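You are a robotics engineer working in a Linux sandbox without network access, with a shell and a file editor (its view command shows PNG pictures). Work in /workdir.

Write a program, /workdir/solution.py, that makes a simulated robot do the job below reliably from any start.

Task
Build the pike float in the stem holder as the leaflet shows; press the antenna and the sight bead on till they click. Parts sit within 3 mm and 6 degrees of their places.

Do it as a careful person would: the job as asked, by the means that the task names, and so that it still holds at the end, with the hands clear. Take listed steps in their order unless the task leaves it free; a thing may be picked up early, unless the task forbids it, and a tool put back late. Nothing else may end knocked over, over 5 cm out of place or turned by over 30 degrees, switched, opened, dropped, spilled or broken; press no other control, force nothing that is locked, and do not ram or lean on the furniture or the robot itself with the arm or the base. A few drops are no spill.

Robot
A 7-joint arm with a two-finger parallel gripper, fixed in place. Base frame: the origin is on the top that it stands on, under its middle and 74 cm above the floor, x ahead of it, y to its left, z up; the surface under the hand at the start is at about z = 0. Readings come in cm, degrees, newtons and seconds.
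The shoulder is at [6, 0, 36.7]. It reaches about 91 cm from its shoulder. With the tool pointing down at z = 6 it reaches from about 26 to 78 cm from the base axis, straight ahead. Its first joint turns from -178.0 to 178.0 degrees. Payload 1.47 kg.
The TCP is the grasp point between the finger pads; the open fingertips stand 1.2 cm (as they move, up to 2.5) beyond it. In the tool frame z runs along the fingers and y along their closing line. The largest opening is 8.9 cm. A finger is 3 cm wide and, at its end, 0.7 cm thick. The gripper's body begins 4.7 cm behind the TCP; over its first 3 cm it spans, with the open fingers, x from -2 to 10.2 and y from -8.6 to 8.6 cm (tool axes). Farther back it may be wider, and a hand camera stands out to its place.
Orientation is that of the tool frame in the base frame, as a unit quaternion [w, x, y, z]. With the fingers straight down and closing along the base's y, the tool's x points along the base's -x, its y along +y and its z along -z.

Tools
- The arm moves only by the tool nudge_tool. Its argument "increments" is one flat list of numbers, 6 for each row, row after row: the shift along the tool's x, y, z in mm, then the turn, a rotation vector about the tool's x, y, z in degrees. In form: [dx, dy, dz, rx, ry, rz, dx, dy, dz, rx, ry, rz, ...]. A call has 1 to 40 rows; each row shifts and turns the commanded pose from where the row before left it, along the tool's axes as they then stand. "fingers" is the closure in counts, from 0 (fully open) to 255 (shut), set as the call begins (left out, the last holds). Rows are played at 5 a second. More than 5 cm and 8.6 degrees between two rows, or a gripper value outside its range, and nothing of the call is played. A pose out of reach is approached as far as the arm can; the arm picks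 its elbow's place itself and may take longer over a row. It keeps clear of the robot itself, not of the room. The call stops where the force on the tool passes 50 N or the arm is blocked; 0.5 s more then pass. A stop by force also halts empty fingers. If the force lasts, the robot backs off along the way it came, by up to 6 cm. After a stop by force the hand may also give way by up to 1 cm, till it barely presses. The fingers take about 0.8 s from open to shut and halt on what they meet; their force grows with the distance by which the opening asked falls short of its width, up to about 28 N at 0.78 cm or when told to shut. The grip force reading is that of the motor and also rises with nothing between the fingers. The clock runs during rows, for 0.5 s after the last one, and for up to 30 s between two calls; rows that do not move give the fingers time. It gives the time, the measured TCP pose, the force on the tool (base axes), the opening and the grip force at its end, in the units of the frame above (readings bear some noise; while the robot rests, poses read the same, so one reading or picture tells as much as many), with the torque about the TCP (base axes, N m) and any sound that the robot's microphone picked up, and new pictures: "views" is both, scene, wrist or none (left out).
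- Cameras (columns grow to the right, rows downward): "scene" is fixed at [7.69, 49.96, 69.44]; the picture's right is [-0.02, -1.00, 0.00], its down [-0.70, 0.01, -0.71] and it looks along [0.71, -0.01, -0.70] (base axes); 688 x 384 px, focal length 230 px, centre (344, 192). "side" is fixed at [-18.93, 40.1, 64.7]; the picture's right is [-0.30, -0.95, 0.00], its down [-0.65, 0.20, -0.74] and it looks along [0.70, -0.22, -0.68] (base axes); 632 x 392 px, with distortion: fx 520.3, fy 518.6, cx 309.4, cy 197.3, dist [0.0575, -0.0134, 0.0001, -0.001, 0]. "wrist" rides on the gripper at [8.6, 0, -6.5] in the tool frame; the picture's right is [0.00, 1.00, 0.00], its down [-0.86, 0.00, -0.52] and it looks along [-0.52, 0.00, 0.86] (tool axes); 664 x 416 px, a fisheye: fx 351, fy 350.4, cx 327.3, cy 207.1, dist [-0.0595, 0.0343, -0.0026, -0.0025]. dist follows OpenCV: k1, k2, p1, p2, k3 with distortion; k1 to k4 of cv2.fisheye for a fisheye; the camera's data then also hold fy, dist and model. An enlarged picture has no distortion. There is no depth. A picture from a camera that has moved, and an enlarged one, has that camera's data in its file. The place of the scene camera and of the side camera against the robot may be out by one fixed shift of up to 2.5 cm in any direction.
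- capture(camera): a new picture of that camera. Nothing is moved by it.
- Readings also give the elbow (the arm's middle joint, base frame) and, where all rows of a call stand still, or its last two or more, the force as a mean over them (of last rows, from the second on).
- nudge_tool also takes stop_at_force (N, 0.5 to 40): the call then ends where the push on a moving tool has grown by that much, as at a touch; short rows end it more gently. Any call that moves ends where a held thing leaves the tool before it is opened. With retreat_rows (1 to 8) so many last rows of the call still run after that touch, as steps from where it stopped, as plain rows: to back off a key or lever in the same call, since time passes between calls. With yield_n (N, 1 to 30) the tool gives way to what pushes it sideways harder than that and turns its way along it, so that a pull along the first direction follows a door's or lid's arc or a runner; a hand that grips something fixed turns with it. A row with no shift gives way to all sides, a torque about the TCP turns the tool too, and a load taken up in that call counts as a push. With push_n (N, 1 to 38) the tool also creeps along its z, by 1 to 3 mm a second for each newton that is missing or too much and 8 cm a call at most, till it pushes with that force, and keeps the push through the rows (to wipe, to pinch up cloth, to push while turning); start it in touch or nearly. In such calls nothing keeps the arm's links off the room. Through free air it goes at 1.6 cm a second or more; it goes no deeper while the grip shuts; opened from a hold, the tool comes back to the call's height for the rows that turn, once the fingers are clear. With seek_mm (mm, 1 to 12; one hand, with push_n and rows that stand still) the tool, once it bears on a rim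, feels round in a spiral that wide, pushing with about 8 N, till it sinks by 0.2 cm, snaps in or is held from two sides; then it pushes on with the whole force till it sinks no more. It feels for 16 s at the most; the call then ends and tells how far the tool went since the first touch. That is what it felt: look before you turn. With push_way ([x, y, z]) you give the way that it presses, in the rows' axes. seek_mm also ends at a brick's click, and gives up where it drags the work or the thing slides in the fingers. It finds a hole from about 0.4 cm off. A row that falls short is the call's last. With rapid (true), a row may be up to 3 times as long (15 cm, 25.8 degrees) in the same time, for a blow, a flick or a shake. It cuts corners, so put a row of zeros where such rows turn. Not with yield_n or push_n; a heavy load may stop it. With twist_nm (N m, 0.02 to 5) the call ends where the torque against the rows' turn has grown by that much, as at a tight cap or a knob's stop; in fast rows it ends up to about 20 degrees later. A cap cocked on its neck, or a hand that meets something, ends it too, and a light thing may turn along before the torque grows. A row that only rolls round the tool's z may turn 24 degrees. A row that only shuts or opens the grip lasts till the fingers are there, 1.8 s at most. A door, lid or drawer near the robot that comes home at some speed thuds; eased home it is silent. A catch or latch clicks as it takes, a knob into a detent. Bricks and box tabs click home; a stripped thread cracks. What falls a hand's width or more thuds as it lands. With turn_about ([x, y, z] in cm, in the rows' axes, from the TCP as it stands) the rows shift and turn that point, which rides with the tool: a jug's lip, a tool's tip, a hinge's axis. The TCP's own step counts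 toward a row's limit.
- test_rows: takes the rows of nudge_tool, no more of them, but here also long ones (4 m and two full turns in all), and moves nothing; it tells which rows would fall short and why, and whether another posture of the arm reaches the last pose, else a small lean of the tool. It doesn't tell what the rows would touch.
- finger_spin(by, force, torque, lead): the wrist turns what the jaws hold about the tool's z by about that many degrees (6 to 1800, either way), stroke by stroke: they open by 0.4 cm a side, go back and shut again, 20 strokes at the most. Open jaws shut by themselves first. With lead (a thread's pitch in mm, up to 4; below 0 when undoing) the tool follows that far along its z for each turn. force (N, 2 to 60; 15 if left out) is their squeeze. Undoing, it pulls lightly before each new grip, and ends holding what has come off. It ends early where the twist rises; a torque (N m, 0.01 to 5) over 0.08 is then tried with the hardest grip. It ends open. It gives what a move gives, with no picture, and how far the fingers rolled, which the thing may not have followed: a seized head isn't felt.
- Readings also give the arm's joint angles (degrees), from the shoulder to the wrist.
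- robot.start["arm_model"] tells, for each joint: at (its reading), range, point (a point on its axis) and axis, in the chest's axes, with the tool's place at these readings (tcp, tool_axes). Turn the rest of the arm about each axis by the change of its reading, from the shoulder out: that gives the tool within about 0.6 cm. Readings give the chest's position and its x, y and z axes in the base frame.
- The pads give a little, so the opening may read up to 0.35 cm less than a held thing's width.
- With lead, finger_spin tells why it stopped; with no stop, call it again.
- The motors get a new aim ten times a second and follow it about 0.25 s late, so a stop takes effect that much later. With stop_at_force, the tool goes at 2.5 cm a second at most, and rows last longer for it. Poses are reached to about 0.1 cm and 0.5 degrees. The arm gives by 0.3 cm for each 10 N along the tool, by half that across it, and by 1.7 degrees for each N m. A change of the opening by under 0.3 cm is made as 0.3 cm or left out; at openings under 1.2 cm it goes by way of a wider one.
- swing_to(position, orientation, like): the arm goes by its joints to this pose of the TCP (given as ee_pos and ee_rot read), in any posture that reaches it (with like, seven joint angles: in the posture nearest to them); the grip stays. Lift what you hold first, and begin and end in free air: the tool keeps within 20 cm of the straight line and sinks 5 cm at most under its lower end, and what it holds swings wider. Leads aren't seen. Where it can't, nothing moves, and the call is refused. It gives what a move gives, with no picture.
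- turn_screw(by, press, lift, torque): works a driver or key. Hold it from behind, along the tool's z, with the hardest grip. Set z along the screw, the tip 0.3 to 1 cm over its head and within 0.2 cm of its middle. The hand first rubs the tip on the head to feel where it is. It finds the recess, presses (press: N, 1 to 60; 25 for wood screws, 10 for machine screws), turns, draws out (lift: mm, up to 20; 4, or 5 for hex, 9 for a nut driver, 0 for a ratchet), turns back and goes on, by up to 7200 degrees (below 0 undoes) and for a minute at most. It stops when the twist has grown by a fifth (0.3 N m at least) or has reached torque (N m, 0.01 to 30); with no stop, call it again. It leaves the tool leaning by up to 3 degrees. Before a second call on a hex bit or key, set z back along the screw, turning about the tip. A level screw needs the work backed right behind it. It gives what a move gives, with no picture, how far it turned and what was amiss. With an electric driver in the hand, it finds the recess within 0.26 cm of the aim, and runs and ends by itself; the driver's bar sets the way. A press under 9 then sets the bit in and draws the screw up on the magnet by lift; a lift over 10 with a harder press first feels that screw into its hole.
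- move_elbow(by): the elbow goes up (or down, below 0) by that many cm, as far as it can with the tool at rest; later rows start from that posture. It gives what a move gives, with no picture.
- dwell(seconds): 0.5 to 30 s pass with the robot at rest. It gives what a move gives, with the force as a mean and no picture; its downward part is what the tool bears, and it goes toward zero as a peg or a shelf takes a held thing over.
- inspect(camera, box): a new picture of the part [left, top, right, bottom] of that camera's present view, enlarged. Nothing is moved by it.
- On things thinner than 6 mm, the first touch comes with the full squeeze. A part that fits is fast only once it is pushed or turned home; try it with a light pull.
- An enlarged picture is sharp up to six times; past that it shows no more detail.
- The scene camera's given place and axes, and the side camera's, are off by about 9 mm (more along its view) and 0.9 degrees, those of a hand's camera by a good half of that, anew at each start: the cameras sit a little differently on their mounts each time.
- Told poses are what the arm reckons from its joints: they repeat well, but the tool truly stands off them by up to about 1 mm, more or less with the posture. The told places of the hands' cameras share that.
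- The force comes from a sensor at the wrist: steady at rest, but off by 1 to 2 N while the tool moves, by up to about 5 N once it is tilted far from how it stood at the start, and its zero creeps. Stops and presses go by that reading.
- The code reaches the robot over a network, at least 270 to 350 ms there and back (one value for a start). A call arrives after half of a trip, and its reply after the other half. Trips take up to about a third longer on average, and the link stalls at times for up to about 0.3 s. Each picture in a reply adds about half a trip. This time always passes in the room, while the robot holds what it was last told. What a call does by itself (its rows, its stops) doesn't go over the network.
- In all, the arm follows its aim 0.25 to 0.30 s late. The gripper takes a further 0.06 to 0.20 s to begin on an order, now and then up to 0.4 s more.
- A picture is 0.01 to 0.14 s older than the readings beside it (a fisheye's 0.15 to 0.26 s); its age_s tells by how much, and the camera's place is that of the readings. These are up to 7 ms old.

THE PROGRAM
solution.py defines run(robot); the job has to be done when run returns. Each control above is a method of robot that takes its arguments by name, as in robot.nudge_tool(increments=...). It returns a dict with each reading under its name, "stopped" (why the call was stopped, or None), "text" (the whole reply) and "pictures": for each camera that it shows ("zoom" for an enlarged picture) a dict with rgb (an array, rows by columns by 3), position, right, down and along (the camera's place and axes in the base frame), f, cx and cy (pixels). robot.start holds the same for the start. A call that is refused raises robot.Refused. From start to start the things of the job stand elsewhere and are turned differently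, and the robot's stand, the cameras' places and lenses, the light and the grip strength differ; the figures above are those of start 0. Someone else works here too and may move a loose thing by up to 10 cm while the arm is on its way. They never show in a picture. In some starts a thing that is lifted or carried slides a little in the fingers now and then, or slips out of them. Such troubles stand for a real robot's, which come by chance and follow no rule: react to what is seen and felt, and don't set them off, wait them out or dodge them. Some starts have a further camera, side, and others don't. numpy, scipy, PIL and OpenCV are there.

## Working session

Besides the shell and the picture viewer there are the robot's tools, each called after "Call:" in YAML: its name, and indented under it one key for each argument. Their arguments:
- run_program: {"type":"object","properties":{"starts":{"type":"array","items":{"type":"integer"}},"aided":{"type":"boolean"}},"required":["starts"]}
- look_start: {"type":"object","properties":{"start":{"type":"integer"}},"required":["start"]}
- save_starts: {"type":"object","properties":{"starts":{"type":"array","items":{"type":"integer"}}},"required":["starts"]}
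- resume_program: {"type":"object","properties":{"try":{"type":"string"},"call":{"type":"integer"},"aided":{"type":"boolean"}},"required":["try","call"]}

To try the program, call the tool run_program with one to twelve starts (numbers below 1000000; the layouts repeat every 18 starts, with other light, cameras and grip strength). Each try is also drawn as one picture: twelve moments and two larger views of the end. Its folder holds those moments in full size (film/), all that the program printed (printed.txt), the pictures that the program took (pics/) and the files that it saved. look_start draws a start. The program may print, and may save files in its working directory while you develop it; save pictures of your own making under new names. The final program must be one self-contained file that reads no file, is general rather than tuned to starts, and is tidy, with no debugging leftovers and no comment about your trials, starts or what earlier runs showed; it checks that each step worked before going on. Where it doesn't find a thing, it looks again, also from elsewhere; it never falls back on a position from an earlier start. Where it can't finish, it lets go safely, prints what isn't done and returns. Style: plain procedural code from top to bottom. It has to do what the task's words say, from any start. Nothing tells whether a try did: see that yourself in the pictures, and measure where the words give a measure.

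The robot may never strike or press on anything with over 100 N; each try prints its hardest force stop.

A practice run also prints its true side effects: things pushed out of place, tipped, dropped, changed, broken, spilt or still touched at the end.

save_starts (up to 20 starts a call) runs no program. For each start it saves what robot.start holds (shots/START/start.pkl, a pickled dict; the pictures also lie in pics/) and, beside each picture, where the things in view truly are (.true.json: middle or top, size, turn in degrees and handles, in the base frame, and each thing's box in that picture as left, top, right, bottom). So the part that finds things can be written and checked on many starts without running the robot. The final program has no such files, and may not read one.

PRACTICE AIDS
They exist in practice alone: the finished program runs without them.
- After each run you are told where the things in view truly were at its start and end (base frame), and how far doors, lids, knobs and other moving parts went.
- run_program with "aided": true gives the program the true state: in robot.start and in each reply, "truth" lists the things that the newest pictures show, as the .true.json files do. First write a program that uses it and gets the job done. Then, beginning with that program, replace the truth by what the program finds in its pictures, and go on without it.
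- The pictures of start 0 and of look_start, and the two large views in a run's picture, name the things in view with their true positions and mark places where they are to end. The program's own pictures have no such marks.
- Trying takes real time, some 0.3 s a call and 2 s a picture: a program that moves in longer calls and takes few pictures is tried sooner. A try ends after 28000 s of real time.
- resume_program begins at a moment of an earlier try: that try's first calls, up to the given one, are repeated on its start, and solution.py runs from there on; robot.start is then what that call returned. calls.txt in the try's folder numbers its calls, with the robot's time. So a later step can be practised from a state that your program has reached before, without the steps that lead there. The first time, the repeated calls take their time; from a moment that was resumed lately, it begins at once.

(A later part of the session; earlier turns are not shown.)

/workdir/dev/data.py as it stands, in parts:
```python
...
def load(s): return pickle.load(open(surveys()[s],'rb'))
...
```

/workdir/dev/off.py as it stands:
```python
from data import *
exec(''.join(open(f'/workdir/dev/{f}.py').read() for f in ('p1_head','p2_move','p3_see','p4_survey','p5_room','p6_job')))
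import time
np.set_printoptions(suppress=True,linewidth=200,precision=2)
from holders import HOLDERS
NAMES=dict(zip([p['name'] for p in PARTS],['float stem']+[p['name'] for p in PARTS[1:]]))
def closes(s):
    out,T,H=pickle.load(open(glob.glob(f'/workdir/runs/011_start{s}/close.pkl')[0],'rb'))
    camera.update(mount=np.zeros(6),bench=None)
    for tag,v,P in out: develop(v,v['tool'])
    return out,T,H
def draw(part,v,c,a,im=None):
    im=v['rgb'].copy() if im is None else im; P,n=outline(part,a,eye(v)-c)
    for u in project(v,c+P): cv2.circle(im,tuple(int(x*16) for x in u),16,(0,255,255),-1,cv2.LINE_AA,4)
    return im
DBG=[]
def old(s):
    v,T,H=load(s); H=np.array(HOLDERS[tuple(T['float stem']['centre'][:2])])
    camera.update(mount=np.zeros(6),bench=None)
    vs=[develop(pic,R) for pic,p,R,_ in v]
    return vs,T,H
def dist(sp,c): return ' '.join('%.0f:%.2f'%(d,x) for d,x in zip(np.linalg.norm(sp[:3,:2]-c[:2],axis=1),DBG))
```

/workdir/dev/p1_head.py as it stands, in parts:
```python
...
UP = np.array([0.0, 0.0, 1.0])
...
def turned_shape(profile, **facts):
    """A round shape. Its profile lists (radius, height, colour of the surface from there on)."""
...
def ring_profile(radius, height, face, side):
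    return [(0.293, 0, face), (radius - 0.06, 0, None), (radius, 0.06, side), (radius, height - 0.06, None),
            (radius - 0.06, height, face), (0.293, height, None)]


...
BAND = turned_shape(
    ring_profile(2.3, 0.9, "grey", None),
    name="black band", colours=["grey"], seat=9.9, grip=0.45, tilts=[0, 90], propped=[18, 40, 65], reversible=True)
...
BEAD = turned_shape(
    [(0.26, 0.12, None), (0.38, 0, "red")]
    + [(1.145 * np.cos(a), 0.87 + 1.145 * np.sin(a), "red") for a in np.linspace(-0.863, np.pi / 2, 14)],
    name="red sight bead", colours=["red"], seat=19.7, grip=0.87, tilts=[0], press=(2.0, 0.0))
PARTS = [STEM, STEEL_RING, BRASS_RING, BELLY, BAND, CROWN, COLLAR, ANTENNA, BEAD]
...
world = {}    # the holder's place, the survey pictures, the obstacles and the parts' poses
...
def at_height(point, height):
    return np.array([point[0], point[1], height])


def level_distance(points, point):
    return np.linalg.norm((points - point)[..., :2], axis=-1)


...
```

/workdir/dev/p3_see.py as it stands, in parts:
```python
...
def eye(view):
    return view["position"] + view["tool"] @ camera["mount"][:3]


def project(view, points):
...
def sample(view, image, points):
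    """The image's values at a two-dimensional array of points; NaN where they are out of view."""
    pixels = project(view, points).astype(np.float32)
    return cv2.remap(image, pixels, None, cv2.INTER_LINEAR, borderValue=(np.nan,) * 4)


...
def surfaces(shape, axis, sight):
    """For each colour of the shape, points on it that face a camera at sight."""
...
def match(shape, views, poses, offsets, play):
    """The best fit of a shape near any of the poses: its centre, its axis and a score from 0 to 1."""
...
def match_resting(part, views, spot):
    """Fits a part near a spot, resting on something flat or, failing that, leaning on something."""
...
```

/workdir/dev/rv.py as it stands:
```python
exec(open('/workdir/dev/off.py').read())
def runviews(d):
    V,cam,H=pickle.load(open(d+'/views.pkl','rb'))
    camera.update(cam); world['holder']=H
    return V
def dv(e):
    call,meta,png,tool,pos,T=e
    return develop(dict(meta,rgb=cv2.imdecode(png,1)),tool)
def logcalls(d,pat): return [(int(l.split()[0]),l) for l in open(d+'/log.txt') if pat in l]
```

```bash
cd /workdir/dev; nproc; cat > t41.py <<'E'
import os; os.environ['OMP_NUM_THREADS']='1'
exec(open('rv.py').read())
cv2.setNumThreads(1)
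import sys,multiprocessing as mp
BY={p['name']:p for p in PARTS}
def finds(d):
    stack=[];out=[];last=None
    for l in open(d+'/log.txt'):
        m=re.match(r'\s*(\d+)\s+[\d.]+\s+([<>]) (\w+)(.*)',l)
        if not m: continue
        if m[2]=='>': stack.append((m[3],m[4].strip())); continue
        if stack and stack[-1][0]==m[3]: stack.pop(); continue
        if m[3]=='match' and stack and stack[-1][0]=='find' and int(m[1])!=last:
            k=re.search(r'match (.*?) \(\[(.*?)\], \[(.*?)\], ([\d.]+)\)( TRUE (\[.*?\]) tilt (\d+))?',l)
            if k and k[6]: out.append((int(m[1]),k[1],np.array(k[2].split(),float),float(k[4]),np.array(eval(k[6])),int(k[7]))); last=int(m[1])
    return out
def job(d):
    V=runviews(d); res=[]
    st=sorted(glob.glob(d+'/state_*.pkl'))
    w=pickle.load(open(st[0],'rb'))[0]
    if 'board' in w: world['board']=w['board']
    for call,name,c0,s0,tc,tt in finds(d):
        part=BY[name]
        if ONLY and not any(o in name for o in ONLY): continue
        vs=[dv(e) for e in [e for e in V if e[0]<=call and e[1].get('model')!='fisheye'][-(4 if part is BEAD else 2):]]
        h=min(part['height']/2,5); v=vs[0]; spot=at_height(eye(v)+np.array(v['along'])*(h-eye(v)[2])/v['along'][2],0)
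        t=time.process_time(); c,a,s=match_resting(part,vs,spot)
        res.append('%s %4d %-16s spot off %4.1f | old err %4.1f s %.2f | new err %4.1f s %.2f tilt %3.0f true %3d cpu %.0f'%(d[14:],call,name,level_distance(spot,tc),np.linalg.norm(c0-tc),s0,np.linalg.norm(c-tc),s,np.degrees(np.arccos(a[2])),tt,time.process_time()-t))
    return res
ONLY=sys.argv[2].split(',') if len(sys.argv)>2 else None
ds=sum([sorted(glob.glob('/workdir/runs/%s*'%a)) for a in sys.argv[1].split(',')],[])
with mp.Pool(4) as p:
    for r in p.imap(job,[d for d in ds if '019_start5' not in d]): print('\n'.join(r),flush=True)
E
time python3 t41.py 019,022 stem,belly,band,crown,antenna
```

```text
2
019_start1   44 stem             spot off  0.6 | old err  0.1 s 0.71 | new err  0.2 s 0.71 tilt   0 true   0 cpu 1
019_start1   50 stem             spot off  7.8 | old err 11.3 s 0.06 | new err 10.8 s 0.06 tilt  92 true   0 cpu 7
019_start1   59 stem             spot off 19.1 | old err 21.1 s 0.18 | new err 21.1 s 0.16 tilt  94 true   0 cpu 7
019_start1  184 balsa belly      spot off  1.7 | old err  0.2 s 0.69 | new err  0.2 s 0.69 tilt   0 true   0 cpu 1
019_start1  190 balsa belly      spot off  7.5 | old err  4.0 s 0.09 | new err  4.2 s 0.08 tilt  74 true   0 cpu 1
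019_start1  199 balsa belly      spot off 13.5 | old err 13.2 s 0.07 | new err 13.2 s 0.06 tilt  73 true   0 cpu 1
019_start1  205 balsa belly      spot off 40.6 | old err 41.3 s 0.00 | new err 41.3 s 0.00 tilt  74 true   0 cpu 1
019_start1  211 balsa belly      spot off 42.5 | old err 42.3 s 0.00 | new err 42.5 s -0.01 tilt  74 true   0 cpu 1
019_start1  233 balsa belly      spot off  1.5 | old err  0.2 s 0.79 | new err  0.2 s 0.79 tilt   0 true   0 cpu 1
019_start1  279 black band       spot off  2.4 | old err  0.2 s 0.99 | new err  0.2 s 0.99 tilt   0 true   0 cpu 0
019_start1  323 orange crown     spot off  1.5 | old err  0.1 s 0.98 | new err  0.1 s 0.98 tilt   0 true   0 cpu 1
019_start1  414 lime antenna     spot off  1.3 | old err  0.2 s 0.90 | new err  0.2 s 0.90 tilt   0 true   0 cpu 1
019_start13   44 stem             spot off  0.7 | old err  0.0 s 0.71 | new err  0.0 s 0.71 tilt   0 true   0 cpu 1
019_start13   50 stem             spot off  5.9 | old err  9.4 s 0.05 | new err  9.1 s 0.05 tilt  94 true   0 cpu 7
019_start13  223 balsa belly      spot off  2.8 | old err  0.1 s 0.99 | new err  0.1 s 0.99 tilt   0 true   0 cpu 1
019_start13  263 black band       spot off  3.0 | old err  0.1 s 0.97 | new err  0.1 s 0.97 tilt   0 true   0 cpu 0
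019_start13  301 orange crown     spot off  2.4 | old err  0.0 s 0.97 | new err  0.0 s 0.97 tilt   0 true   0 cpu 1
019_start13  385 lime antenna     spot off  1.8 | old err  0.1 s 0.93 | new err  0.1 s 0.93 tilt   0 true   0 cpu 0
019_start2   44 stem             spot off  0.1 | old err  0.1 s 0.72 | new err  0.1 s 0.71 tilt   0 true   0 cpu 1
019_start2   50 stem             spot off  4.2 | old err  8.9 s 0.10 | new err  9.0 s 0.09 tilt  91 true   0 cpu 7
019_start2   56 stem             spot off  5.5 | old err  8.9 s 0.16 | new err  9.5 s 0.10 tilt 107 true   0 cpu 7
019_start2   62 stem             spot off  7.3 | old err 11.3 s 0.06 | new err 11.5 s -0.01 tilt  90 true   0 cpu 7
019_start2  193 balsa belly      spot off  1.6 | old err  0.1 s 0.97 | new err  0.1 s 0.97 tilt   0 true   0 cpu 1
019_start2  231 black band       spot off  2.7 | old err  0.1 s 0.91 | new err  0.1 s 0.91 tilt   0 true   0 cpu 0
019_start2  268 orange crown     spot off  1.3 | old err  0.0 s 0.96 | new err  0.0 s 0.96 tilt   0 true   0 cpu 1
019_start2  308 orange crown     spot off  0.9 | old err  0.1 s 0.93 | new err  0.1 s 0.93 tilt   0 true   0 cpu 1
019_start2  431 lime antenna     spot off  1.3 | old err  0.1 s 0.96 | new err  0.1 s 0.96 tilt   0 true   0 cpu 0
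019_start2  473 lime antenna     spot off  1.0 | old err  0.1 s 0.83 | new err  0.1 s 0.83 tilt  90 true  90 cpu 0
019_start2  504 lime antenna     spot off  1.1 | old err  0.1 s 0.94 | new err  0.1 s 0.94 tilt  91 true  90 cpu 0
019_start3   44 stem             spot off  1.2 | old err  0.1 s 0.70 | new err  0.1 s 0.69 tilt   0 true   0 cpu 1
019_start3   50 stem             spot off  4.9 | old err  8.9 s 0.09 | new err  7.3 s 0.02 tilt 108 true   0 cpu 7
019_start3   56 stem             spot off 11.3 | old err 12.3 s 0.07 | new err 12.8 s 0.08 tilt  92 true   0 cpu 7
019_start3   62 stem             spot off 12.2 | old err 14.2 s 0.08 | new err 13.4 s 0.05 tilt   0 true   0 cpu 7
019_start3   68 stem             spot off  7.8 | old err 11.6 s 0.04 | new err 11.5 s -0.04 tilt  75 true   0 cpu 7
019_start3  212 balsa belly      spot off  1.0 | old err  0.1 s 0.68 | new err  0.1 s 0.69 tilt 180 true 180 cpu 1
019_start3  218 balsa belly      spot off 42.3 | old err 44.6 s 0.00 | new err 45.5 s -0.01 tilt  74 true 180 cpu 1
019_start3  224 balsa belly      spot off 38.4 | old err 40.0 s 0.00 | new err 36.6 s -0.01 tilt  74 true 180 cpu 1
019_start3  230 balsa belly      spot off 18.8 | old err 20.6 s 0.11 | new err 20.8 s -0.10 tilt  73 true 180 cpu 1
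019_start3  236 balsa belly      spot off 47.8 | old err 48.4 s 0.00 | new err 48.7 s -0.01 tilt  74 true 180 cpu 1
019_start3  242 balsa belly      spot off 34.8 | old err 38.1 s 0.00 | new err 37.9 s -0.01 tilt  74 true 180 cpu 1
019_start3  264 balsa belly      spot off  0.9 | old err  0.0 s 0.73 | new err  0.0 s 0.73 tilt 180 true 180 cpu 1
019_start3  270 balsa belly      spot off 38.9 | old err 39.7 s 0.00 | new err 39.6 s -0.00 tilt   0 true 180 cpu 1
019_start3  276 balsa belly      spot off 42.9 | old err 44.9 s 0.00 | new err 45.7 s -0.00 tilt  73 true 180 cpu 1
019_start3  282 balsa belly      spot off 19.2 | old err 20.5 s 0.10 | new err 19.7 s -0.07 tilt  75 true 180 cpu 1
019_start3  288 balsa belly      spot off 17.6 | old err 19.6 s 0.12 | new err 19.5 s -0.13 tilt  66 true 180 cpu 1
019_start3  294 balsa belly      spot off 35.5 | old err 37.7 s 0.00 | new err 38.3 s -0.00 tilt 180 true 180 cpu 1
019_start3  320 balsa belly      spot off  1.8 | old err  0.2 s 0.79 | new err  0.2 s 0.79 tilt  73 true  73 cpu 1
019_start3  347 balsa belly      spot off  1.3 | old err  0.1 s 0.91 | new err  0.1 s 0.91 tilt   0 true   0 cpu 1
019_start3  393 black band       spot off  2.0 | old err  0.2 s 0.93 | new err  0.1 s 0.93 tilt   0 true   0 cpu 0
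019_start3  436 orange crown     spot off  1.3 | old err  0.2 s 0.94 | new err  0.2 s 0.94 tilt   0 true   0 cpu 1
019_start3  467 orange crown     spot off  1.5 | old err  0.1 s 0.95 | new err  0.1 s 0.95 tilt   0 true   0 cpu 1
019_start3  548 lime antenna     spot off  0.7 | old err  0.1 s 0.91 | new err  0.1 s 0.91 tilt   0 true   0 cpu 0
019_start4   44 stem             spot off  0.4 | old err  0.1 s 0.62 | new err  0.1 s 0.62 tilt   0 true   0 cpu 1
019_start4   52 stem             spot off  6.8 | old err 10.2 s 0.08 | new err 11.3 s 0.07 tilt  91 true   0 cpu 6
019_start4  171 balsa belly      spot off 52.9 | old err 54.9 s 0.00 | new err 55.7 s -0.00 tilt 180 true 180 cpu 1
019_start4  177 balsa belly      spot off  0.5 | old err  0.1 s 0.71 | new err  0.0 s 0.70 tilt 180 true 180 cpu 1
019_start4  183 balsa belly      spot off 49.7 | old err 51.5 s 0.01 | new err 51.2 s 0.01 tilt  73 true 180 cpu 1
019_start4  189 balsa belly      spot off 12.7 | old err 13.1 s 0.06 | new err 13.0 s -0.11 tilt  76 true 180 cpu 1
019_start4  198 balsa belly      spot off 38.5 | old err 37.3 s 0.02 | new err 37.5 s 0.01 tilt  74 true 180 cpu 1
019_start4  208 balsa belly      spot off 38.9 | old err 38.4 s 0.00 | new err 38.6 s -0.01 tilt  72 true 180 cpu 1
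019_start4  232 balsa belly      spot off  3.4 | old err  0.1 s 0.93 | new err  0.1 s 0.93 tilt  73 true  73 cpu 1
019_start4  256 balsa belly      spot off  1.4 | old err  0.0 s 0.96 | new err  0.0 s 0.96 tilt   0 true   0 cpu 1
019_start4  294 black band       spot off  2.3 | old err  0.2 s 0.92 | new err  0.2 s 0.93 tilt   0 true   0 cpu 0
019_start4  336 orange crown     spot off  1.5 | old err  0.1 s 0.99 | new err  0.1 s 0.99 tilt   0 true   0 cpu 1
019_start4  587 lime antenna     spot off  1.3 | old err  0.1 s 0.88 | new err  0.1 s 0.91 tilt   0 true   0 cpu 0
022_start0   44 stem             spot off  0.9 | old err  0.1 s 0.60 | new err  0.1 s 0.60 tilt   0 true   0 cpu 1
022_start0   70 stem             spot off  0.5 | old err  0.1 s 0.81 | new err  0.1 s 0.81 tilt  91 true  92 cpu 7
022_start0  216 stem             spot off  4.7 | old err  2.7 s 0.37 | new err  0.1 s 0.70 tilt  92 true  92 cpu 6
022_start0  244 stem             spot off 39.4 | old err 38.2 s 0.05 | new err 38.6 s -0.24 tilt  95 true  92 cpu 7
022_start0  250 stem             spot off  1.3 | old err  0.1 s 0.81 | new err  0.1 s 0.81 tilt  92 true  92 cpu 7
022_start0  274 stem             spot off  1.3 | old err  0.1 s 0.83 | new err  0.1 s 0.83 tilt  92 true  92 cpu 7
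022_start0  410 stem             spot off  4.9 | old err  2.7 s 0.36 | new err  0.1 s 0.64 tilt  91 true  92 cpu 7
022_start0  438 stem             spot off  1.2 | old err  0.1 s 0.83 | new err  0.1 s 0.83 tilt  92 true  92 cpu 6
022_start0  567 stem             spot off  4.7 | old err  2.6 s 0.41 | new err  0.1 s 0.76 tilt  92 true  92 cpu 6
022_start0  595 stem             spot off  1.1 | old err  0.1 s 0.76 | new err  0.1 s 0.75 tilt  92 true  92 cpu 6
022_start0  737 stem             spot off  4.8 | old err  2.8 s 0.36 | new err  0.1 s 0.67 tilt  91 true  92 cpu 7
022_start0  765 stem             spot off  1.0 | old err  0.1 s 0.83 | new err  0.1 s 0.82 tilt  92 true  92 cpu 7
022_start0  905 stem             spot off  4.6 | old err  2.7 s 0.36 | new err  0.0 s 0.74 tilt  92 true  92 cpu 6
022_start0  933 stem             spot off  6.4 | old err  4.6 s 0.22 | new err  1.6 s 0.26 tilt  91 true  92 cpu 6
022_start0  939 stem             spot off  1.4 | old err  0.1 s 0.80 | new err  0.1 s 0.82 tilt  92 true  92 cpu 6
022_start0 1086 stem             spot off 17.3 | old err 17.7 s 0.06 | new err 17.2 s 0.06 tilt  91 true  96 cpu 6
022_start0 1096 stem             spot off 15.7 | old err 16.0 s 0.02 | new err 16.2 s 0.02 tilt   0 true  96 cpu 6
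022_start0 1106 stem             spot off 12.6 | old err 13.7 s 0.03 | new err 13.0 s -0.00 tilt  88 true  96 cpu 6
022_start0 1116 stem             spot off 16.3 | old err 16.4 s 0.07 | new err 16.0 s 0.04 tilt  92 true  96 cpu 6
022_start0 1123 stem             spot off  6.2 | old err  4.6 s 0.24 | new err  2.3 s 0.21 tilt 101 true  96 cpu 6
022_start0 1129 stem             spot off  3.5 | old err  0.4 s 0.54 | new err  1.7 s 0.20 tilt  76 true  96 cpu 6
022_start0 1356 balsa belly      spot off  1.1 | old err  0.1 s 0.68 | new err  0.0 s 0.68 tilt   0 true   0 cpu 1
022_start0 1385 balsa belly      spot off  1.3 | old err  0.1 s 0.90 | new err  0.1 s 0.90 tilt  73 true  73 cpu 1
022_start0 1429 black band       spot off  2.1 | old err  0.1 s 0.92 | new err  0.1 s 0.92 tilt   0 true   0 cpu 0
022_start0 1457 black band       spot off  1.8 | old err  1.0 s 0.06 | new err  0.2 s 0.14 tilt  88 true  90 cpu 0
022_start0 1485 black band       spot off 15.7 | old err 15.6 s 0.05 | new err 15.4 s 0.16 tilt  91 true  90 cpu 0
022_start0 1491 black band       spot off 41.9 | old err 33.0 s 0.27 | new err 38.4 s 0.44 tilt  63 true  90 cpu 1
022_start0 1497 black band       spot off  2.9 | old err  2.1 s 0.06 | new err  1.1 s 0.15 tilt  91 true  90 cpu 0
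022_start0 1505 black band       spot off 41.1 | old err 39.9 s 0.03 | new err 40.4 s 0.22 tilt  91 true  90 cpu 1
022_start0 1512 black band       spot off 17.5 | old err 19.4 s 0.03 | new err 17.5 s 0.16 tilt  90 true  90 cpu 0
022_start0 1521 black band       spot off 23.3 | old err 23.7 s 0.03 | new err 22.3 s 0.06 tilt  87 true  90 cpu 0
022_start0 1549 black band       spot off 15.8 | old err 15.7 s 0.04 | new err 15.5 s 0.17 tilt  88 true  90 cpu 0
022_start0 1555 black band       spot off  3.7 | old err  1.2 s 0.07 | new err  1.6 s -0.09 tilt  86 true  90 cpu 0
022_start0 1561 black band       spot off 42.0 | old err 32.8 s 0.30 | new err 39.7 s 0.38 tilt  96 true  90 cpu 1
022_start0 1567 black band       spot off 21.6 | old err 24.4 s 0.04 | new err 24.7 s 0.15 tilt  88 true  90 cpu 0
022_start0 1574 black band       spot off 17.0 | old err 19.0 s 0.02 | new err 17.3 s -0.22 tilt  91 true  90 cpu 0
022_start0 1583 black band       spot off 40.2 | old err 39.4 s 0.03 | new err 40.4 s 0.14 tilt  91 true  90 cpu 0
022_start0 1611 black band       spot off 15.9 | old err 15.6 s 0.04 | new err 15.5 s 0.19 tilt  89 true  90 cpu 0
022_start0 1618 black band       spot off 21.7 | old err 23.8 s 0.05 | new err 22.6 s 0.16 tilt  87 true  90 cpu 0
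022_start0 1625 black band       spot off  3.2 | old err  1.1 s 0.04 | new err  0.1 s 0.44 tilt  90 true  90 cpu 1
022_start0 1631 black band       spot off 42.1 | old err 33.0 s 0.27 | new err 38.8 s 0.47 tilt  96 true  90 cpu 1
022_start0 1637 black band       spot off 20.0 | old err 19.1 s 0.03 | new err 18.1 s 0.09 tilt  96 true  90 cpu 0
022_start0 1643 black band       spot off 40.6 | old err 39.6 s 0.03 | new err 42.4 s 0.14 tilt  91 true  90 cpu 0
022_start0 1675 black band       spot off 15.7 | old err 15.6 s 0.06 | new err 16.3 s 0.28 tilt  92 true  90 cpu 1
022_start0 1682 black band       spot off 25.2 | old err 24.6 s 0.05 | new err 24.6 s 0.12 tilt  93 true  90 cpu 0
022_start0 1691 black band       spot off 41.2 | old err 40.6 s 0.04 | new err 40.4 s 0.11 tilt  91 true  90 cpu 0
022_start0 1697 black band       spot off  3.1 | old err  0.9 s 0.06 | new err  0.1 s 0.45 tilt  90 true  90 cpu 1
022_start0 1703 black band       spot off 20.2 | old err 19.1 s 0.03 | new err 18.4 s -0.37 tilt  91 true  90 cpu 0
022_start0 1709 black band       spot off 41.6 | old err 33.0 s 0.27 | new err 38.4 s 0.42 tilt  64 true  90 cpu 1
022_start0 1737 black band       spot off 15.7 | old err 15.6 s 0.04 | new err 15.4 s 0.12 tilt  94 true  90 cpu 0
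022_start0 1743 black band       spot off  3.4 | old err  0.9 s 0.07 | new err  1.0 s 0.12 tilt  89 true  90 cpu 0
022_start0 1751 black band       spot off 22.2 | old err 23.6 s 0.05 | new err 22.6 s 0.17 tilt  88 true  90 cpu 0
022_start0 1757 black band       spot off 41.0 | old err 31.9 s 0.35 | new err 36.6 s 0.25 tilt  96 true  90 cpu 1
022_start0 1764 black band       spot off 40.9 | old err 39.9 s 0.03 | new err 40.1 s 0.14 tilt  88 true  90 cpu 0
022_start0 1773 black band       spot off 16.4 | old err 19.3 s 0.02 | new err 17.5 s 0.19 tilt  90 true  90 cpu 0
022_start0 1809 black band       spot off 21.2 | old err 23.4 s 0.04 | new err 24.6 s 0.16 tilt  88 true  90 cpu 0
022_start0 1815 black band       spot off  3.7 | old err  1.1 s 0.07 | new err  0.1 s 0.45 tilt  90 true  90 cpu 1
022_start0 1823 black band       spot off 41.1 | old err 39.3 s 0.03 | new err 40.8 s 0.25 tilt  90 true  90 cpu 1
022_start0 1830 black band       spot off 17.6 | old err 19.3 s 0.02 | new err 17.5 s 0.19 tilt  91 true  90 cpu 0
022_start0 1837 black band       spot off 17.7 | old err 15.4 s 0.05 | new err 16.4 s -0.07 tilt  91 true  90 cpu 0
022_start0 1845 black band       spot off 47.0 | old err 45.2 s 0.08 | new err 50.0 s 0.18 tilt  85 true  90 cpu 0
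022_start0 1877 black band       spot off 22.6 | old err 23.2 s 0.03 | new err 24.8 s 0.15 tilt  89 true  90 cpu 0
022_start0 1883 black band       spot off 15.7 | old err 15.6 s 0.06 | new err 16.3 s 0.25 tilt  96 true  90 cpu 1
022_start0 1889 black band       spot off 41.7 | old err 39.6 s 0.02 | new err 41.0 s 0.15 tilt  92 true  90 cpu 0
022_start0 1895 black band       spot off  3.7 | old err  1.0 s 0.07 | new err  0.1 s 0.45 tilt  90 true  90 cpu 1
< truncated lines 132-140 >
...  90 true  90 cpu 0
022_start0 2011 black band       spot off  3.7 | old err  1.4 s 0.06 | new err  0.1 s 0.46 tilt  90 true  90 cpu 1
022_start0 2018 black band       spot off 40.6 | old err 39.9 s 0.03 | new err 40.8 s 0.05 tilt  92 true  90 cpu 0
022_start0 2024 black band       spot off 16.8 | old err 15.5 s 0.08 | new err 16.1 s 0.26 tilt  91 true  90 cpu 1
022_start0 2030 black band       spot off 21.0 | old err 19.0 s 0.02 | new err 19.2 s 0.15 tilt  89 true  90 cpu 0
022_start0 2038 black band       spot off 46.3 | old err 46.0 s 0.11 | new err 47.5 s 0.11 tilt  78 true  90 cpu 0
022_start0 2066 black band       spot off 15.6 | old err 15.6 s 0.05 | new err 15.7 s 0.19 tilt  91 true  90 cpu 0
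022_start0 2072 black band       spot off  3.1 | old err  1.4 s 0.06 | new err  0.1 s 0.45 tilt  90 true  90 cpu 1
022_start0 2081 black band       spot off 41.3 | old err 39.8 s 0.03 | new err 40.0 s 0.08 tilt  82 true  90 cpu 0
022_start0 2090 black band       spot off 21.2 | old err 24.4 s 0.05 | new err 24.0 s 0.18 tilt  90 true  90 cpu 0
022_start0 2098 black band       spot off 18.4 | old err 19.0 s 0.03 | new err 21.8 s 0.12 tilt  86 true  90 cpu 0
022_start0 2104 black band       spot off 41.0 | old err 31.9 s 0.32 | new err 38.3 s 0.24 tilt  68 true  90 cpu 1
022_start0 2132 black band       spot off 15.7 | old err 15.6 s 0.05 | new err 15.4 s 0.16 tilt  92 true  90 cpu 0
022_start0 2138 black band       spot off  3.1 | old err  1.3 s 0.07 | new err  0.8 s 0.06 tilt  86 true  90 cpu 0
022_start0 2146 black band       spot off 23.1 | old err 24.2 s 0.07 | new err 23.6 s 0.25 tilt  88 true  90 cpu 1
022_start0 2152 black band       spot off 41.2 | old err 31.8 s 0.34 | new err 38.4 s 0.33 tilt  68 true  90 cpu 1
022_start0 2158 black band       spot off 20.5 | old err 19.1 s 0.02 | new err 18.4 s -0.24 tilt  91 true  90 cpu 0
022_start0 2167 black band       spot off 41.0 | old err 39.7 s 0.05 | new err 40.3 s 0.09 tilt  85 true  90 cpu 0
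022_start0 2204 black band       spot off 21.5 | old err 23.4 s 0.03 | new err 23.3 s 0.06 tilt  88 true  90 cpu 0
022_start0 2210 black band       spot off  3.3 | old err  1.0 s 0.06 | new err  0.1 s 0.45 tilt  90 true  90 cpu 1
022_start0 2216 black band       spot off 18.5 | old err 15.8 s 0.05 | new err 14.5 s 0.14 tilt  94 true  90 cpu 0
022_start0 2225 black band       spot off 41.1 | old err 39.7 s 0.03 | new err 40.1 s 0.11 tilt  86 true  90 cpu 0
022_start0 2235 black band       spot off 16.4 | old err 19.1 s 0.03 | new err 18.3 s 0.07 tilt  91 true  90 cpu 0
022_start0 2244 black band       spot off 46.6 | old err 46.0 s 0.08 | new err 49.0 s 0.34 tilt  61 true  90 cpu 1
022_start5   44 stem             spot off  0.3 | old err  0.1 s 0.73 | new err  0.1 s 0.72 tilt   0 true   0 cpu 1
022_start5   78 stem             spot off  0.1 | old err  0.1 s 0.77 | new err  0.1 s 0.78 tilt  92 true  92 cpu 6
022_start5  109 stem             spot off  0.4 | old err  0.2 s 0.71 | new err  0.2 s 0.69 tilt  91 true  92 cpu 7
022_start5  236 stem             spot off  4.1 | old err  2.8 s 0.38 | new err  0.1 s 0.61 tilt  92 true  92 cpu 6
022_start5  264 stem             spot off  0.2 | old err  0.1 s 0.69 | new err  0.1 s 0.69 tilt  92 true  92 cpu 7
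022_start5  286 stem             spot off  6.2 | old err  4.5 s 0.21 | new err  1.5 s 0.25 tilt  91 true  92 cpu 7
022_start5  293 stem             spot off 37.0 | old err 39.0 s 0.04 | new err 38.5 s 0.04 tilt  92 true  92 cpu 6
022_start5  300 stem             spot off  8.4 | old err  6.4 s 0.02 | new err  6.6 s -0.03 tilt  96 true  92 cpu 6
022_start5  307 stem             spot off 40.5 | old err 42.5 s 0.09 | new err 42.4 s 0.04 tilt  93 true  92 cpu 6
022_start5  316 stem             spot off 35.7 | old err 36.4 s 0.07 | new err 38.4 s 0.01 tilt  83 true  92 cpu 6
022_start5  344 stem             spot off  0.6 | old err  0.2 s 0.71 | new err  0.2 s 0.69 tilt  93 true  92 cpu 6
022_start5  380 stem             spot off  0.8 | old err  0.1 s 0.64 | new err  0.1 s 0.63 tilt  91 true  92 cpu 6
022_start5  513 stem             spot off  3.7 | old err  2.7 s 0.34 | new err  0.2 s 0.64 tilt  92 true  92 cpu 6
022_start5  541 stem             spot off  0.2 | old err  0.2 s 0.71 | new err  0.2 s 0.70 tilt  92 true  92 cpu 6
022_start5  569 stem             spot off  0.9 | old err  0.2 s 0.69 | new err  0.2 s 0.67 tilt  91 true  92 cpu 6
022_start5  603 stem             spot off  0.8 | old err  0.2 s 0.64 | new err  0.2 s 0.60 tilt  91 true  92 cpu 6
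022_start5  609 stem             spot off  8.2 | old err  7.6 s 0.04 | new err  4.4 s 0.15 tilt 106 true  92 cpu 6
022_start5  631 stem             spot off  0.8 | old err  0.3 s 0.67 | new err  0.3 s 0.65 tilt  91 true  92 cpu 6
022_start5  653 stem             spot off  0.8 | old err  0.3 s 0.67 | new err  0.3 s 0.61 tilt  91 true  92 cpu 6
022_start5  659 stem             spot off 28.0 | old err 28.8 s 0.08 | new err 27.6 s -0.04 tilt  81 true  92 cpu 6
022_start5  665 stem             spot off 36.5 | old err 36.7 s 0.09 | new err 40.8 s 0.07 tilt  84 true  92 cpu 6
022_start5  671 stem             spot off 31.4 | old err 31.9 s 0.04 | new err 31.9 s -0.09 tilt  88 true  92 cpu 6
022_start6   44 stem             spot off  0.1 | old err  0.1 s 0.69 | new err  0.1 s 0.69 tilt   0 true   0 cpu 1
022_start6   85 stem             spot off  0.9 | old err  1.4 s 0.53 | new err  0.1 s 0.82 tilt   0 true   0 cpu 1
022_start6   91 stem             spot off 12.3 | old err 16.4 s 0.06 | new err 15.7 s 0.06 tilt  92 true   0 cpu 7
022_start6   97 stem             spot off  9.5 | old err 13.7 s 0.04 | new err 14.8 s 0.01 tilt  94 true   0 cpu 7
022_start6  104 stem             spot off 10.5 | old err 14.6 s 0.05 | new err 14.4 s 0.04 tilt  90 true   0 cpu 7
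022_start6  111 stem             spot off  6.0 | old err  9.7 s 0.04 | new err 10.8 s 0.01 tilt  91 true   0 cpu 7
022_start6  117 stem             spot off  5.5 | old err  9.8 s 0.08 | new err  9.6 s 0.10 tilt  89 true   0 cpu 6
022_start6  176 stem             spot off 13.3 | old err 13.4 s 0.09 | new err 13.4 s 0.09 tilt  92 true 106 cpu 6
022_start6  182 stem             spot off  4.5 | old err  3.3 s 0.06 | new err  3.1 s 0.07 tilt  91 true 106 cpu 7
022_start6  188 stem             spot off  4.2 | old err  4.0 s 0.16 | new err  2.9 s 0.17 tilt  92 true 106 cpu 6
022_start6  195 stem             spot off  9.8 | old err 10.1 s 0.09 | new err  9.2 s 0.07 tilt  93 true 106 cpu 7
022_start6  204 stem             spot off 16.7 | old err 16.4 s 0.07 | new err 16.3 s 0.08 tilt   0 true 106 cpu 7
022_start6  210 stem             spot off  1.3 | old err  1.3 s 0.31 | new err  0.1 s 0.57 tilt 105 true 106 cpu 7
022_start6  238 stem             spot off 16.2 | old err 16.2 s 0.06 | new err 16.3 s 0.06 tilt   0 true 106 cpu 6
022_start6  244 stem             spot off 14.3 | old err 13.8 s 0.08 | new err 15.5 s 0.04 tilt  91 true 106 cpu 6
022_start6  250 stem             spot off 11.5 | old err 10.7 s 0.08 | new err 10.3 s 0.04 tilt  90 true 106 cpu 6
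022_start6  256 stem             spot off  9.3 | old err 10.8 s 0.05 | new err  8.3 s 0.07 tilt  91 true 106 cpu 6
022_start6  262 stem             spot off  1.7 | old err  0.6 s 0.27 | new err  0.3 s 0.39 tilt 107 true 106 cpu 6
022_start6  294 stem             spot off  4.8 | old err  3.2 s 0.12 | new err  4.4 s 0.04 tilt  95 true 106 cpu 7
022_start6  300 stem             spot off 13.7 | old err 13.7 s 0.09 | new err 13.7 s 0.08 tilt  91 true 106 cpu 6
022_start6  307 stem             spot off 16.3 | old err 16.2 s 0.06 | new err 16.1 s 0.06 tilt   0 true 106 cpu 6
022_start6  316 stem             spot off  5.5 | old err  4.2 s 0.14 | new err  4.4 s 0.14 tilt  91 true 106 cpu 6
022_start6  322 stem             spot off  0.9 | old err  0.7 s 0.43 | new err  1.0 s 0.42 tilt  92 true 106 cpu 6
022_start6  328 stem             spot off  3.7 | old err  3.2 s 0.27 | new err  0.4 s 0.31 tilt 102 true 106 cpu 6
022_start6  356 stem             spot off 10.2 | old err 10.2 s 0.08 | new err 10.1 s 0.06 tilt  89 true 106 cpu 6
022_start6  362 stem             spot off 12.5 | old err 14.1 s 0.08 | new err 14.1 s 0.04 tilt  94 true 106 cpu 6
022_start6  368 stem             spot off  4.2 | old err  3.1 s 0.31 | new err  0.1 s 0.48 tilt 106 true 106 cpu 6
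022_start6  374 stem             spot off  6.7 | old err  5.9 s 0.09 | new err  5.7 s 0.08 tilt  90 true 106 cpu 6
022_start6  407 stem             spot off 16.6 | old err 16.0 s 0.06 | new err 16.1 s 0.05 tilt  90 true 106 cpu 6
022_start6  417 stem             spot off  5.1 | old err  3.5 s 0.03 | new err  7.5 s 0.04 tilt   0 true 106 cpu 6
022_start6  426 stem             spot off  5.4 | old err  3.9 s 0.20 | new err  1.4 s 0.21 tilt  78 true 106 cpu 6
022_start6  432 stem             spot off  1.4 | old err  1.6 s 0.33 | new err  0.2 s 0.48 tilt 106 true 106 cpu 6
022_start6  439 stem             spot off 15.8 | old err 17.0 s 0.03 | new err 16.7 s 0.03 tilt  91 true 106 cpu 6
022_start6  448 stem             spot off 20.2 | old err 22.1 s 0.14 | new err 21.5 s 0.10 tilt   0 true 106 cpu 5
022_start6  476 stem             spot off 13.0 | old err 13.7 s 0.08 | new err 13.7 s 0.06 tilt  90 true 106 cpu 6
022_start6  482 stem             spot off 16.1 | old err 16.2 s 0.06 | new err 16.2 s 0.06 tilt   0 true 106 cpu 6
022_start6  490 stem             spot off  4.8 | old err  3.1 s 0.09 | new err  3.2 s 0.04 tilt  93 true 106 cpu 6
022_start6  497 stem             spot off  1.3 | old err  1.3 s 0.35 | new err  0.1 s 0.55 tilt 106 true 106 cpu 6
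022_start6  507 stem             spot off  5.0 | old err  2.9 s 0.26 | new err  0.3 s 0.47 tilt 106 true 106 cpu 6
022_start6  540 stem             spot off  4.5 | old err  3.1 s 0.13 | new err  2.6 s 0.04 tilt  94 true 106 cpu 6
022_start6  546 stem             spot off 13.7 | old err 13.6 s 0.09 | new err 13.6 s 0.08 tilt  91 true 106 cpu 6
022_start6  552 stem             spot off  4.6 | old err  4.0 s 0.16 | new err  0.5 s 0.17 tilt 102 true 106 cpu 6
022_start6  558 stem             spot off 16.7 | old err 16.4 s 0.06 | new err 16.4 s 0.05 tilt  90 true 106 cpu 6
022_start6  565 stem             spot off  1.6 | old err  1.5 s 0.32 | new err  0.0 s 0.59 tilt 106 true 106 cpu 6
022_start6  572 stem             spot off 15.6 | old err 16.3 s 0.04 | new err 16.2 s 0.05 tilt  92 true 106 cpu 6
022_start6  600 stem             spot off 17.4 | old err 16.4 s 0.05 | new err 16.1 s 0.05 tilt  93 true 106 cpu 6
022_start6  607 stem             spot off  3.6 | old err  2.7 s 0.25 | new err  0.1 s 0.57 tilt 105 true 106 cpu 6
022_start6  616 stem             spot off 21.4 | old err 22.7 s 0.15 | new err 22.7 s 0.15 tilt  92 true 106 cpu 6
022_start6  648 stem             spot off  4.7 | old err  3.2 s 0.13 | new err  4.9 s 0.06 tilt  92 true 106 cpu 6
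022_start6  654 stem             spot off 13.6 | old err 13.7 s 0.09 | new err 13.7 s 0.08 tilt  91 true 106 cpu 6
022_start6  661 stem             spot off 16.2 | old err 16.3 s 0.07 | new err 16.2 s 0.05 tilt  92 true 106 cpu 6
022_start6  670 stem             spot off  5.5 | old err  3.6 s 0.19 | new err  4.5 s 0.11 tilt  95 true 106 cpu 6
022_start6  676 stem             spot off  1.1 | old err  0.6 s 0.45 | new err  0.7 s 0.36 tilt  98 true 106 cpu 6
022_start6  704 stem             spot off  8.8 | old err  8.7 s 0.09 | new err  8.2 s 0.07 tilt  89 true 106 cpu 6
022_start6  710 stem             spot off 11.3 | old err 10.6 s 0.08 | new err 10.0 s 0.08 tilt  92 true 106 cpu 6
022_start6  716 stem             spot off 13.8 | old err 13.3 s 0.06 | new err 13.3 s 0.06 tilt  92 true 106 cpu 6
022_start6  749 stem             spot off 16.5 | old err 16.0 s 0.06 | new err 16.5 s 0.05 tilt  92 true 106 cpu 6
022_start6  759 stem             spot off  5.0 | old err  7.5 s 0.03 | new err  3.1 s 0.02 tilt  90 true 106 cpu 6
022_start6  766 stem             spot off 14.1 | old err 13.7 s 0.08 | new err 13.7 s 0.06 tilt  90 true 106 cpu 6
022_start6  773 stem             spot off  4.8 | old err  3.7 s 0.20 | new err  1.4 s 0.20 tilt  98 true 106 cpu 6
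022_start6  781 stem             spot off  1.6 | old err  0.7 s 0.32 | new err  0.0 s 0.57 tilt 105 true 106 cpu 6
022_start6  790 stem             spot off 15.8 | old err 16.9 s 0.03 | new err 16.8 s 0.01 tilt  90 true 106 cpu 6
022_start6  818 stem             spot off 11.5 | old err 10.4 s 0.08 | new err 10.3 s 0.06 tilt  91 true 106 cpu 6
022_start6  825 stem             spot off  3.3 | old err  2.6 s 0.25 | new err  0.0 s 0.58 tilt 106 true 106 cpu 6
022_start6  833 stem             spot off 17.2 | old err 17.2 s 0.02 | new err 17.2 s 0.02 tilt  92 true 106 cpu 6
022_start7   44 stem             spot off  0.5 | old err  0.1 s 0.66 | new err  0.1 s 0.66 tilt   0 true   0 cpu 1
022_start7   83 stem             spot off  1.1 | old err  0.1 s 0.65 | new err  0.1 s 0.65 tilt   0 true   0 cpu 1
022_start7  364 balsa belly      spot off  1.1 | old err  0.1 s 0.94 | new err  0.0 s 0.94 tilt   0 true   0 cpu 1
022_start7  403 balsa belly      spot off  1.3 | old err  0.0 s 0.85 | new err  0.0 s 0.84 tilt  73 true  73 cpu 1
022_start7  452 black band       spot off  2.0 | old err  0.1 s 0.92 | new err  0.1 s 0.91 tilt   0 true   0 cpu 0
022_start7  496 black band       spot off  2.1 | old err  0.1 s 0.92 | new err  0.1 s 0.92 tilt   0 true   0 cpu 0
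022_start7  542 orange crown     spot off  1.1 | old err  0.1 s 0.99 | new err  0.1 s 0.99 tilt   0 true   0 cpu 1
022_start7  581 orange crown     spot off  3.2 | old err  2.7 s 0.69 | new err  3.0 s 0.92 tilt 180 true 104 cpu 1
022_start7  666 orange crown     spot off  1.5 | old err  0.1 s 0.99 | new err  0.1 s 0.99 tilt 180 true 180 cpu 1
022_start7  696 orange crown     spot off 10.9 | old err 12.5 s 0.00 | new err 12.4 s -0.06 tilt 111 true   0 cpu 1
022_start7  724 orange crown     spot off  1.3 | old err  0.1 s 0.96 | new err  0.1 s 0.96 tilt   0 true   0 cpu 1
022_start7  757 orange crown     spot off  1.3 | old err  0.1 s 0.94 | new err  0.1 s 0.94 tilt   0 true   0 cpu 1
022_start7  789 orange crown     spot off  1.7 | old err  0.1 s 0.92 | new err  0.1 s 0.92 tilt   0 true   0 cpu 1
022_start7  826 orange crown     spot off  1.6 | old err  0.1 s 0.94 | new err  0.1 s 0.94 tilt   0 true   0 cpu 1
022_start7  859 orange crown     spot off  1.7 | old err  0.1 s 0.95 | new err  0.1 s 0.95 tilt   0 true   0 cpu 1
022_start7  896 orange crown     spot off  1.5 | old err  0.1 s 0.95 | new err  0.1 s 0.95 tilt   0 true   0 cpu 1
022_start7  932 orange crown     spot off  1.5 | old err  0.1 s 0.95 | new err  0.1 s 0.95 tilt   0 true   0 cpu 1
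022_start7  966 orange crown     spot off  1.3 | old err  0.1 s 0.97 | new err  0.1 s 0.97 tilt   0 true   0 cpu 1
022_start7 1130 lime antenna     spot off  0.7 | old err  0.1 s 0.94 | new err  0.1 s 0.93 tilt   0 true   0 cpu 0
022_start7 1172 lime antenna     spot off  0.1 | old err  0.1 s 0.91 | new err  0.1 s 0.90 tilt  90 true  90 cpu 0
real	8m35.761s
user	13m35.108s
sys	0m5.802s
```

```bash
cd /workdir/dev; cat > t42.py <<'E'
exec(open('rv.py').read())
V=runviews('/workdir/runs/022_start0')
rows=[]
for call in (1457,1625,1631):
    es=[e for e in V if e[0]<=call and e[1].get('model')!='fisheye'][-2:]; vs=[dv(e) for e in es]
    v=vs[0]; spot=at_height(eye(v)+np.array(v['along'])*(.45-eye(v)[2])/v['along'][2],0)
    c,a,s=match_resting(BAND,vs,spot)
    row=[]
    for v in vs:
        im=draw(BAND,v,c,a); row.append(cv2.resize(im,(400,400)))
        P=surfaces(BAND,a,eye(v)-c)
        for k,p in P.items(): print(call,k,np.nanmedian(sample(v,v['tint'],(c+p)[None])[0],0))
    rows.append(np.vstack(row))
cv2.imwrite('a.png',np.hstack(rows)[...,::-1])
E
python3 t42.py
```

```text
1457 grey [ 0.    0.01 -0.94]
1625 grey [ 0.01 -0.03 -0.9 ]
1631 grey [-0.16  0.3   0.34]
```

View /workdir/dev/a.png

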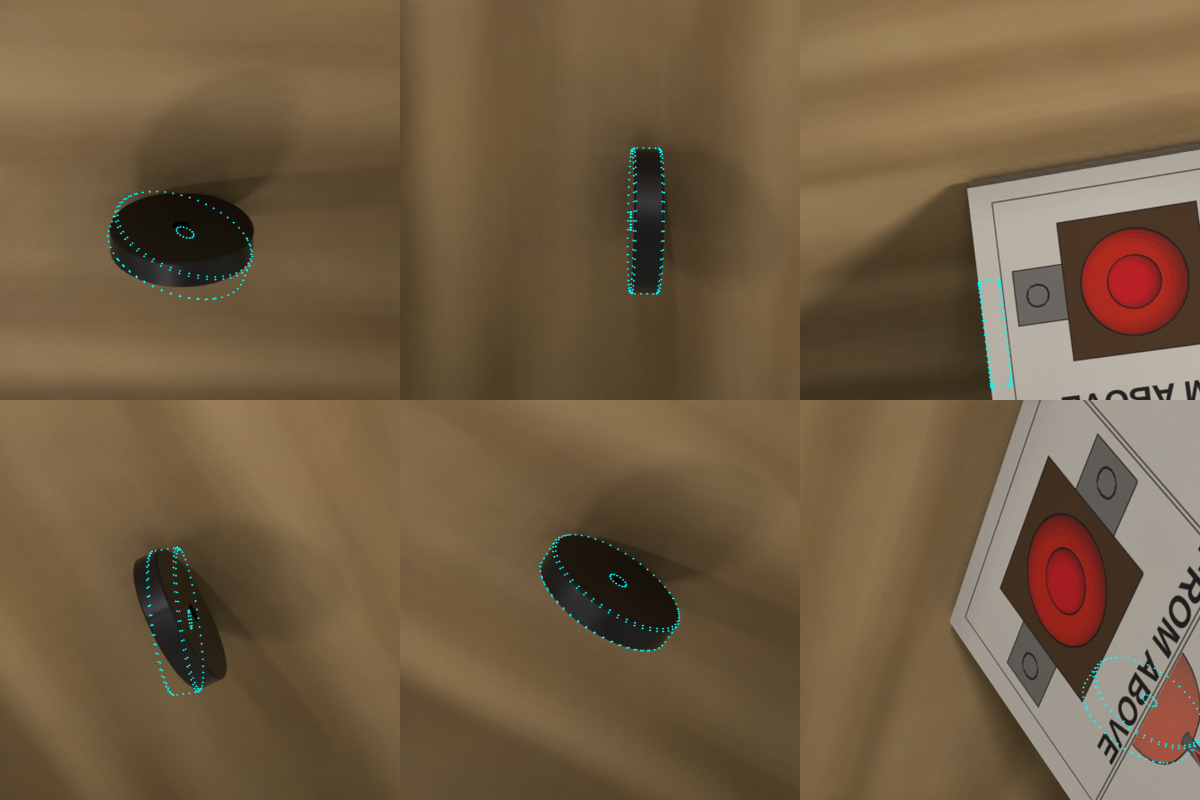

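```bash
cd /workdir/dev; cat > t43.py <<'E'
exec(open('rv.py').read())
B2=turned_shape(ring_profile(2.3,0.9,'grey','dark'))
for d in sorted(glob.glob('/workdir/runs/019*')+glob.glob('/workdir/runs/022*')):
    V=runviews(d); out=[]
    for e in V:
        t=e[5].get('black band')
        if not t or e[1].get('model')=='fisheye' or t['tilt'] not in(0,180) or t['centre'][2]>11: continue
        c=np.array(t['centre']); view=dict(e[1],tool=e[3])
        u=project(view,c); 
        if np.linalg.norm(u-[view['cx'],view['cy']])>0.25*view['cx']: continue
        v=dv(e); P=surfaces(B2,UP,eye(v)-c)
        out.append(str(e[0])+' '+' '.join(str(np.nanmedian(sample(v,v['tint'],(c+p)[None])[0],0)) for k,p in sorted(P.items())))
    if out: print(d[14:],'\n   '.join(out[:7]))
E
python3 t43.py
```

```text
019_start1 283 [ 0.02 -0.06 -0.87] [-0.19  0.35 -0.74]
019_start2 14 [nan nan nan] [nan nan nan]
   235 [ 0.01 -0.07 -0.83] [-0.19  0.34 -0.52]
019_start3 397 [-0.2   0.36 -0.55]
019_start4 298 [-0.02  0.   -0.85] [-0.19  0.38 -0.09]
   507 [nan nan nan] [ 0.97 -0.1   0.01]
022_start7 452 [-0.03  0.12 -0.9 ] [-0.2   0.35 -0.77]
   456 [ 0.02 -0.06 -0.87] [-0.2  0.4 -0.1]/workdir/dev/t43.py:12: RuntimeWarning: All-NaN slice encountered
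  out.append(str(e[0])+' '+' '.join(str(np.nanmedian(sample(v,v['tint'],(c+p)[None])[0],0)) for k,p in sorted(P.items())))
```

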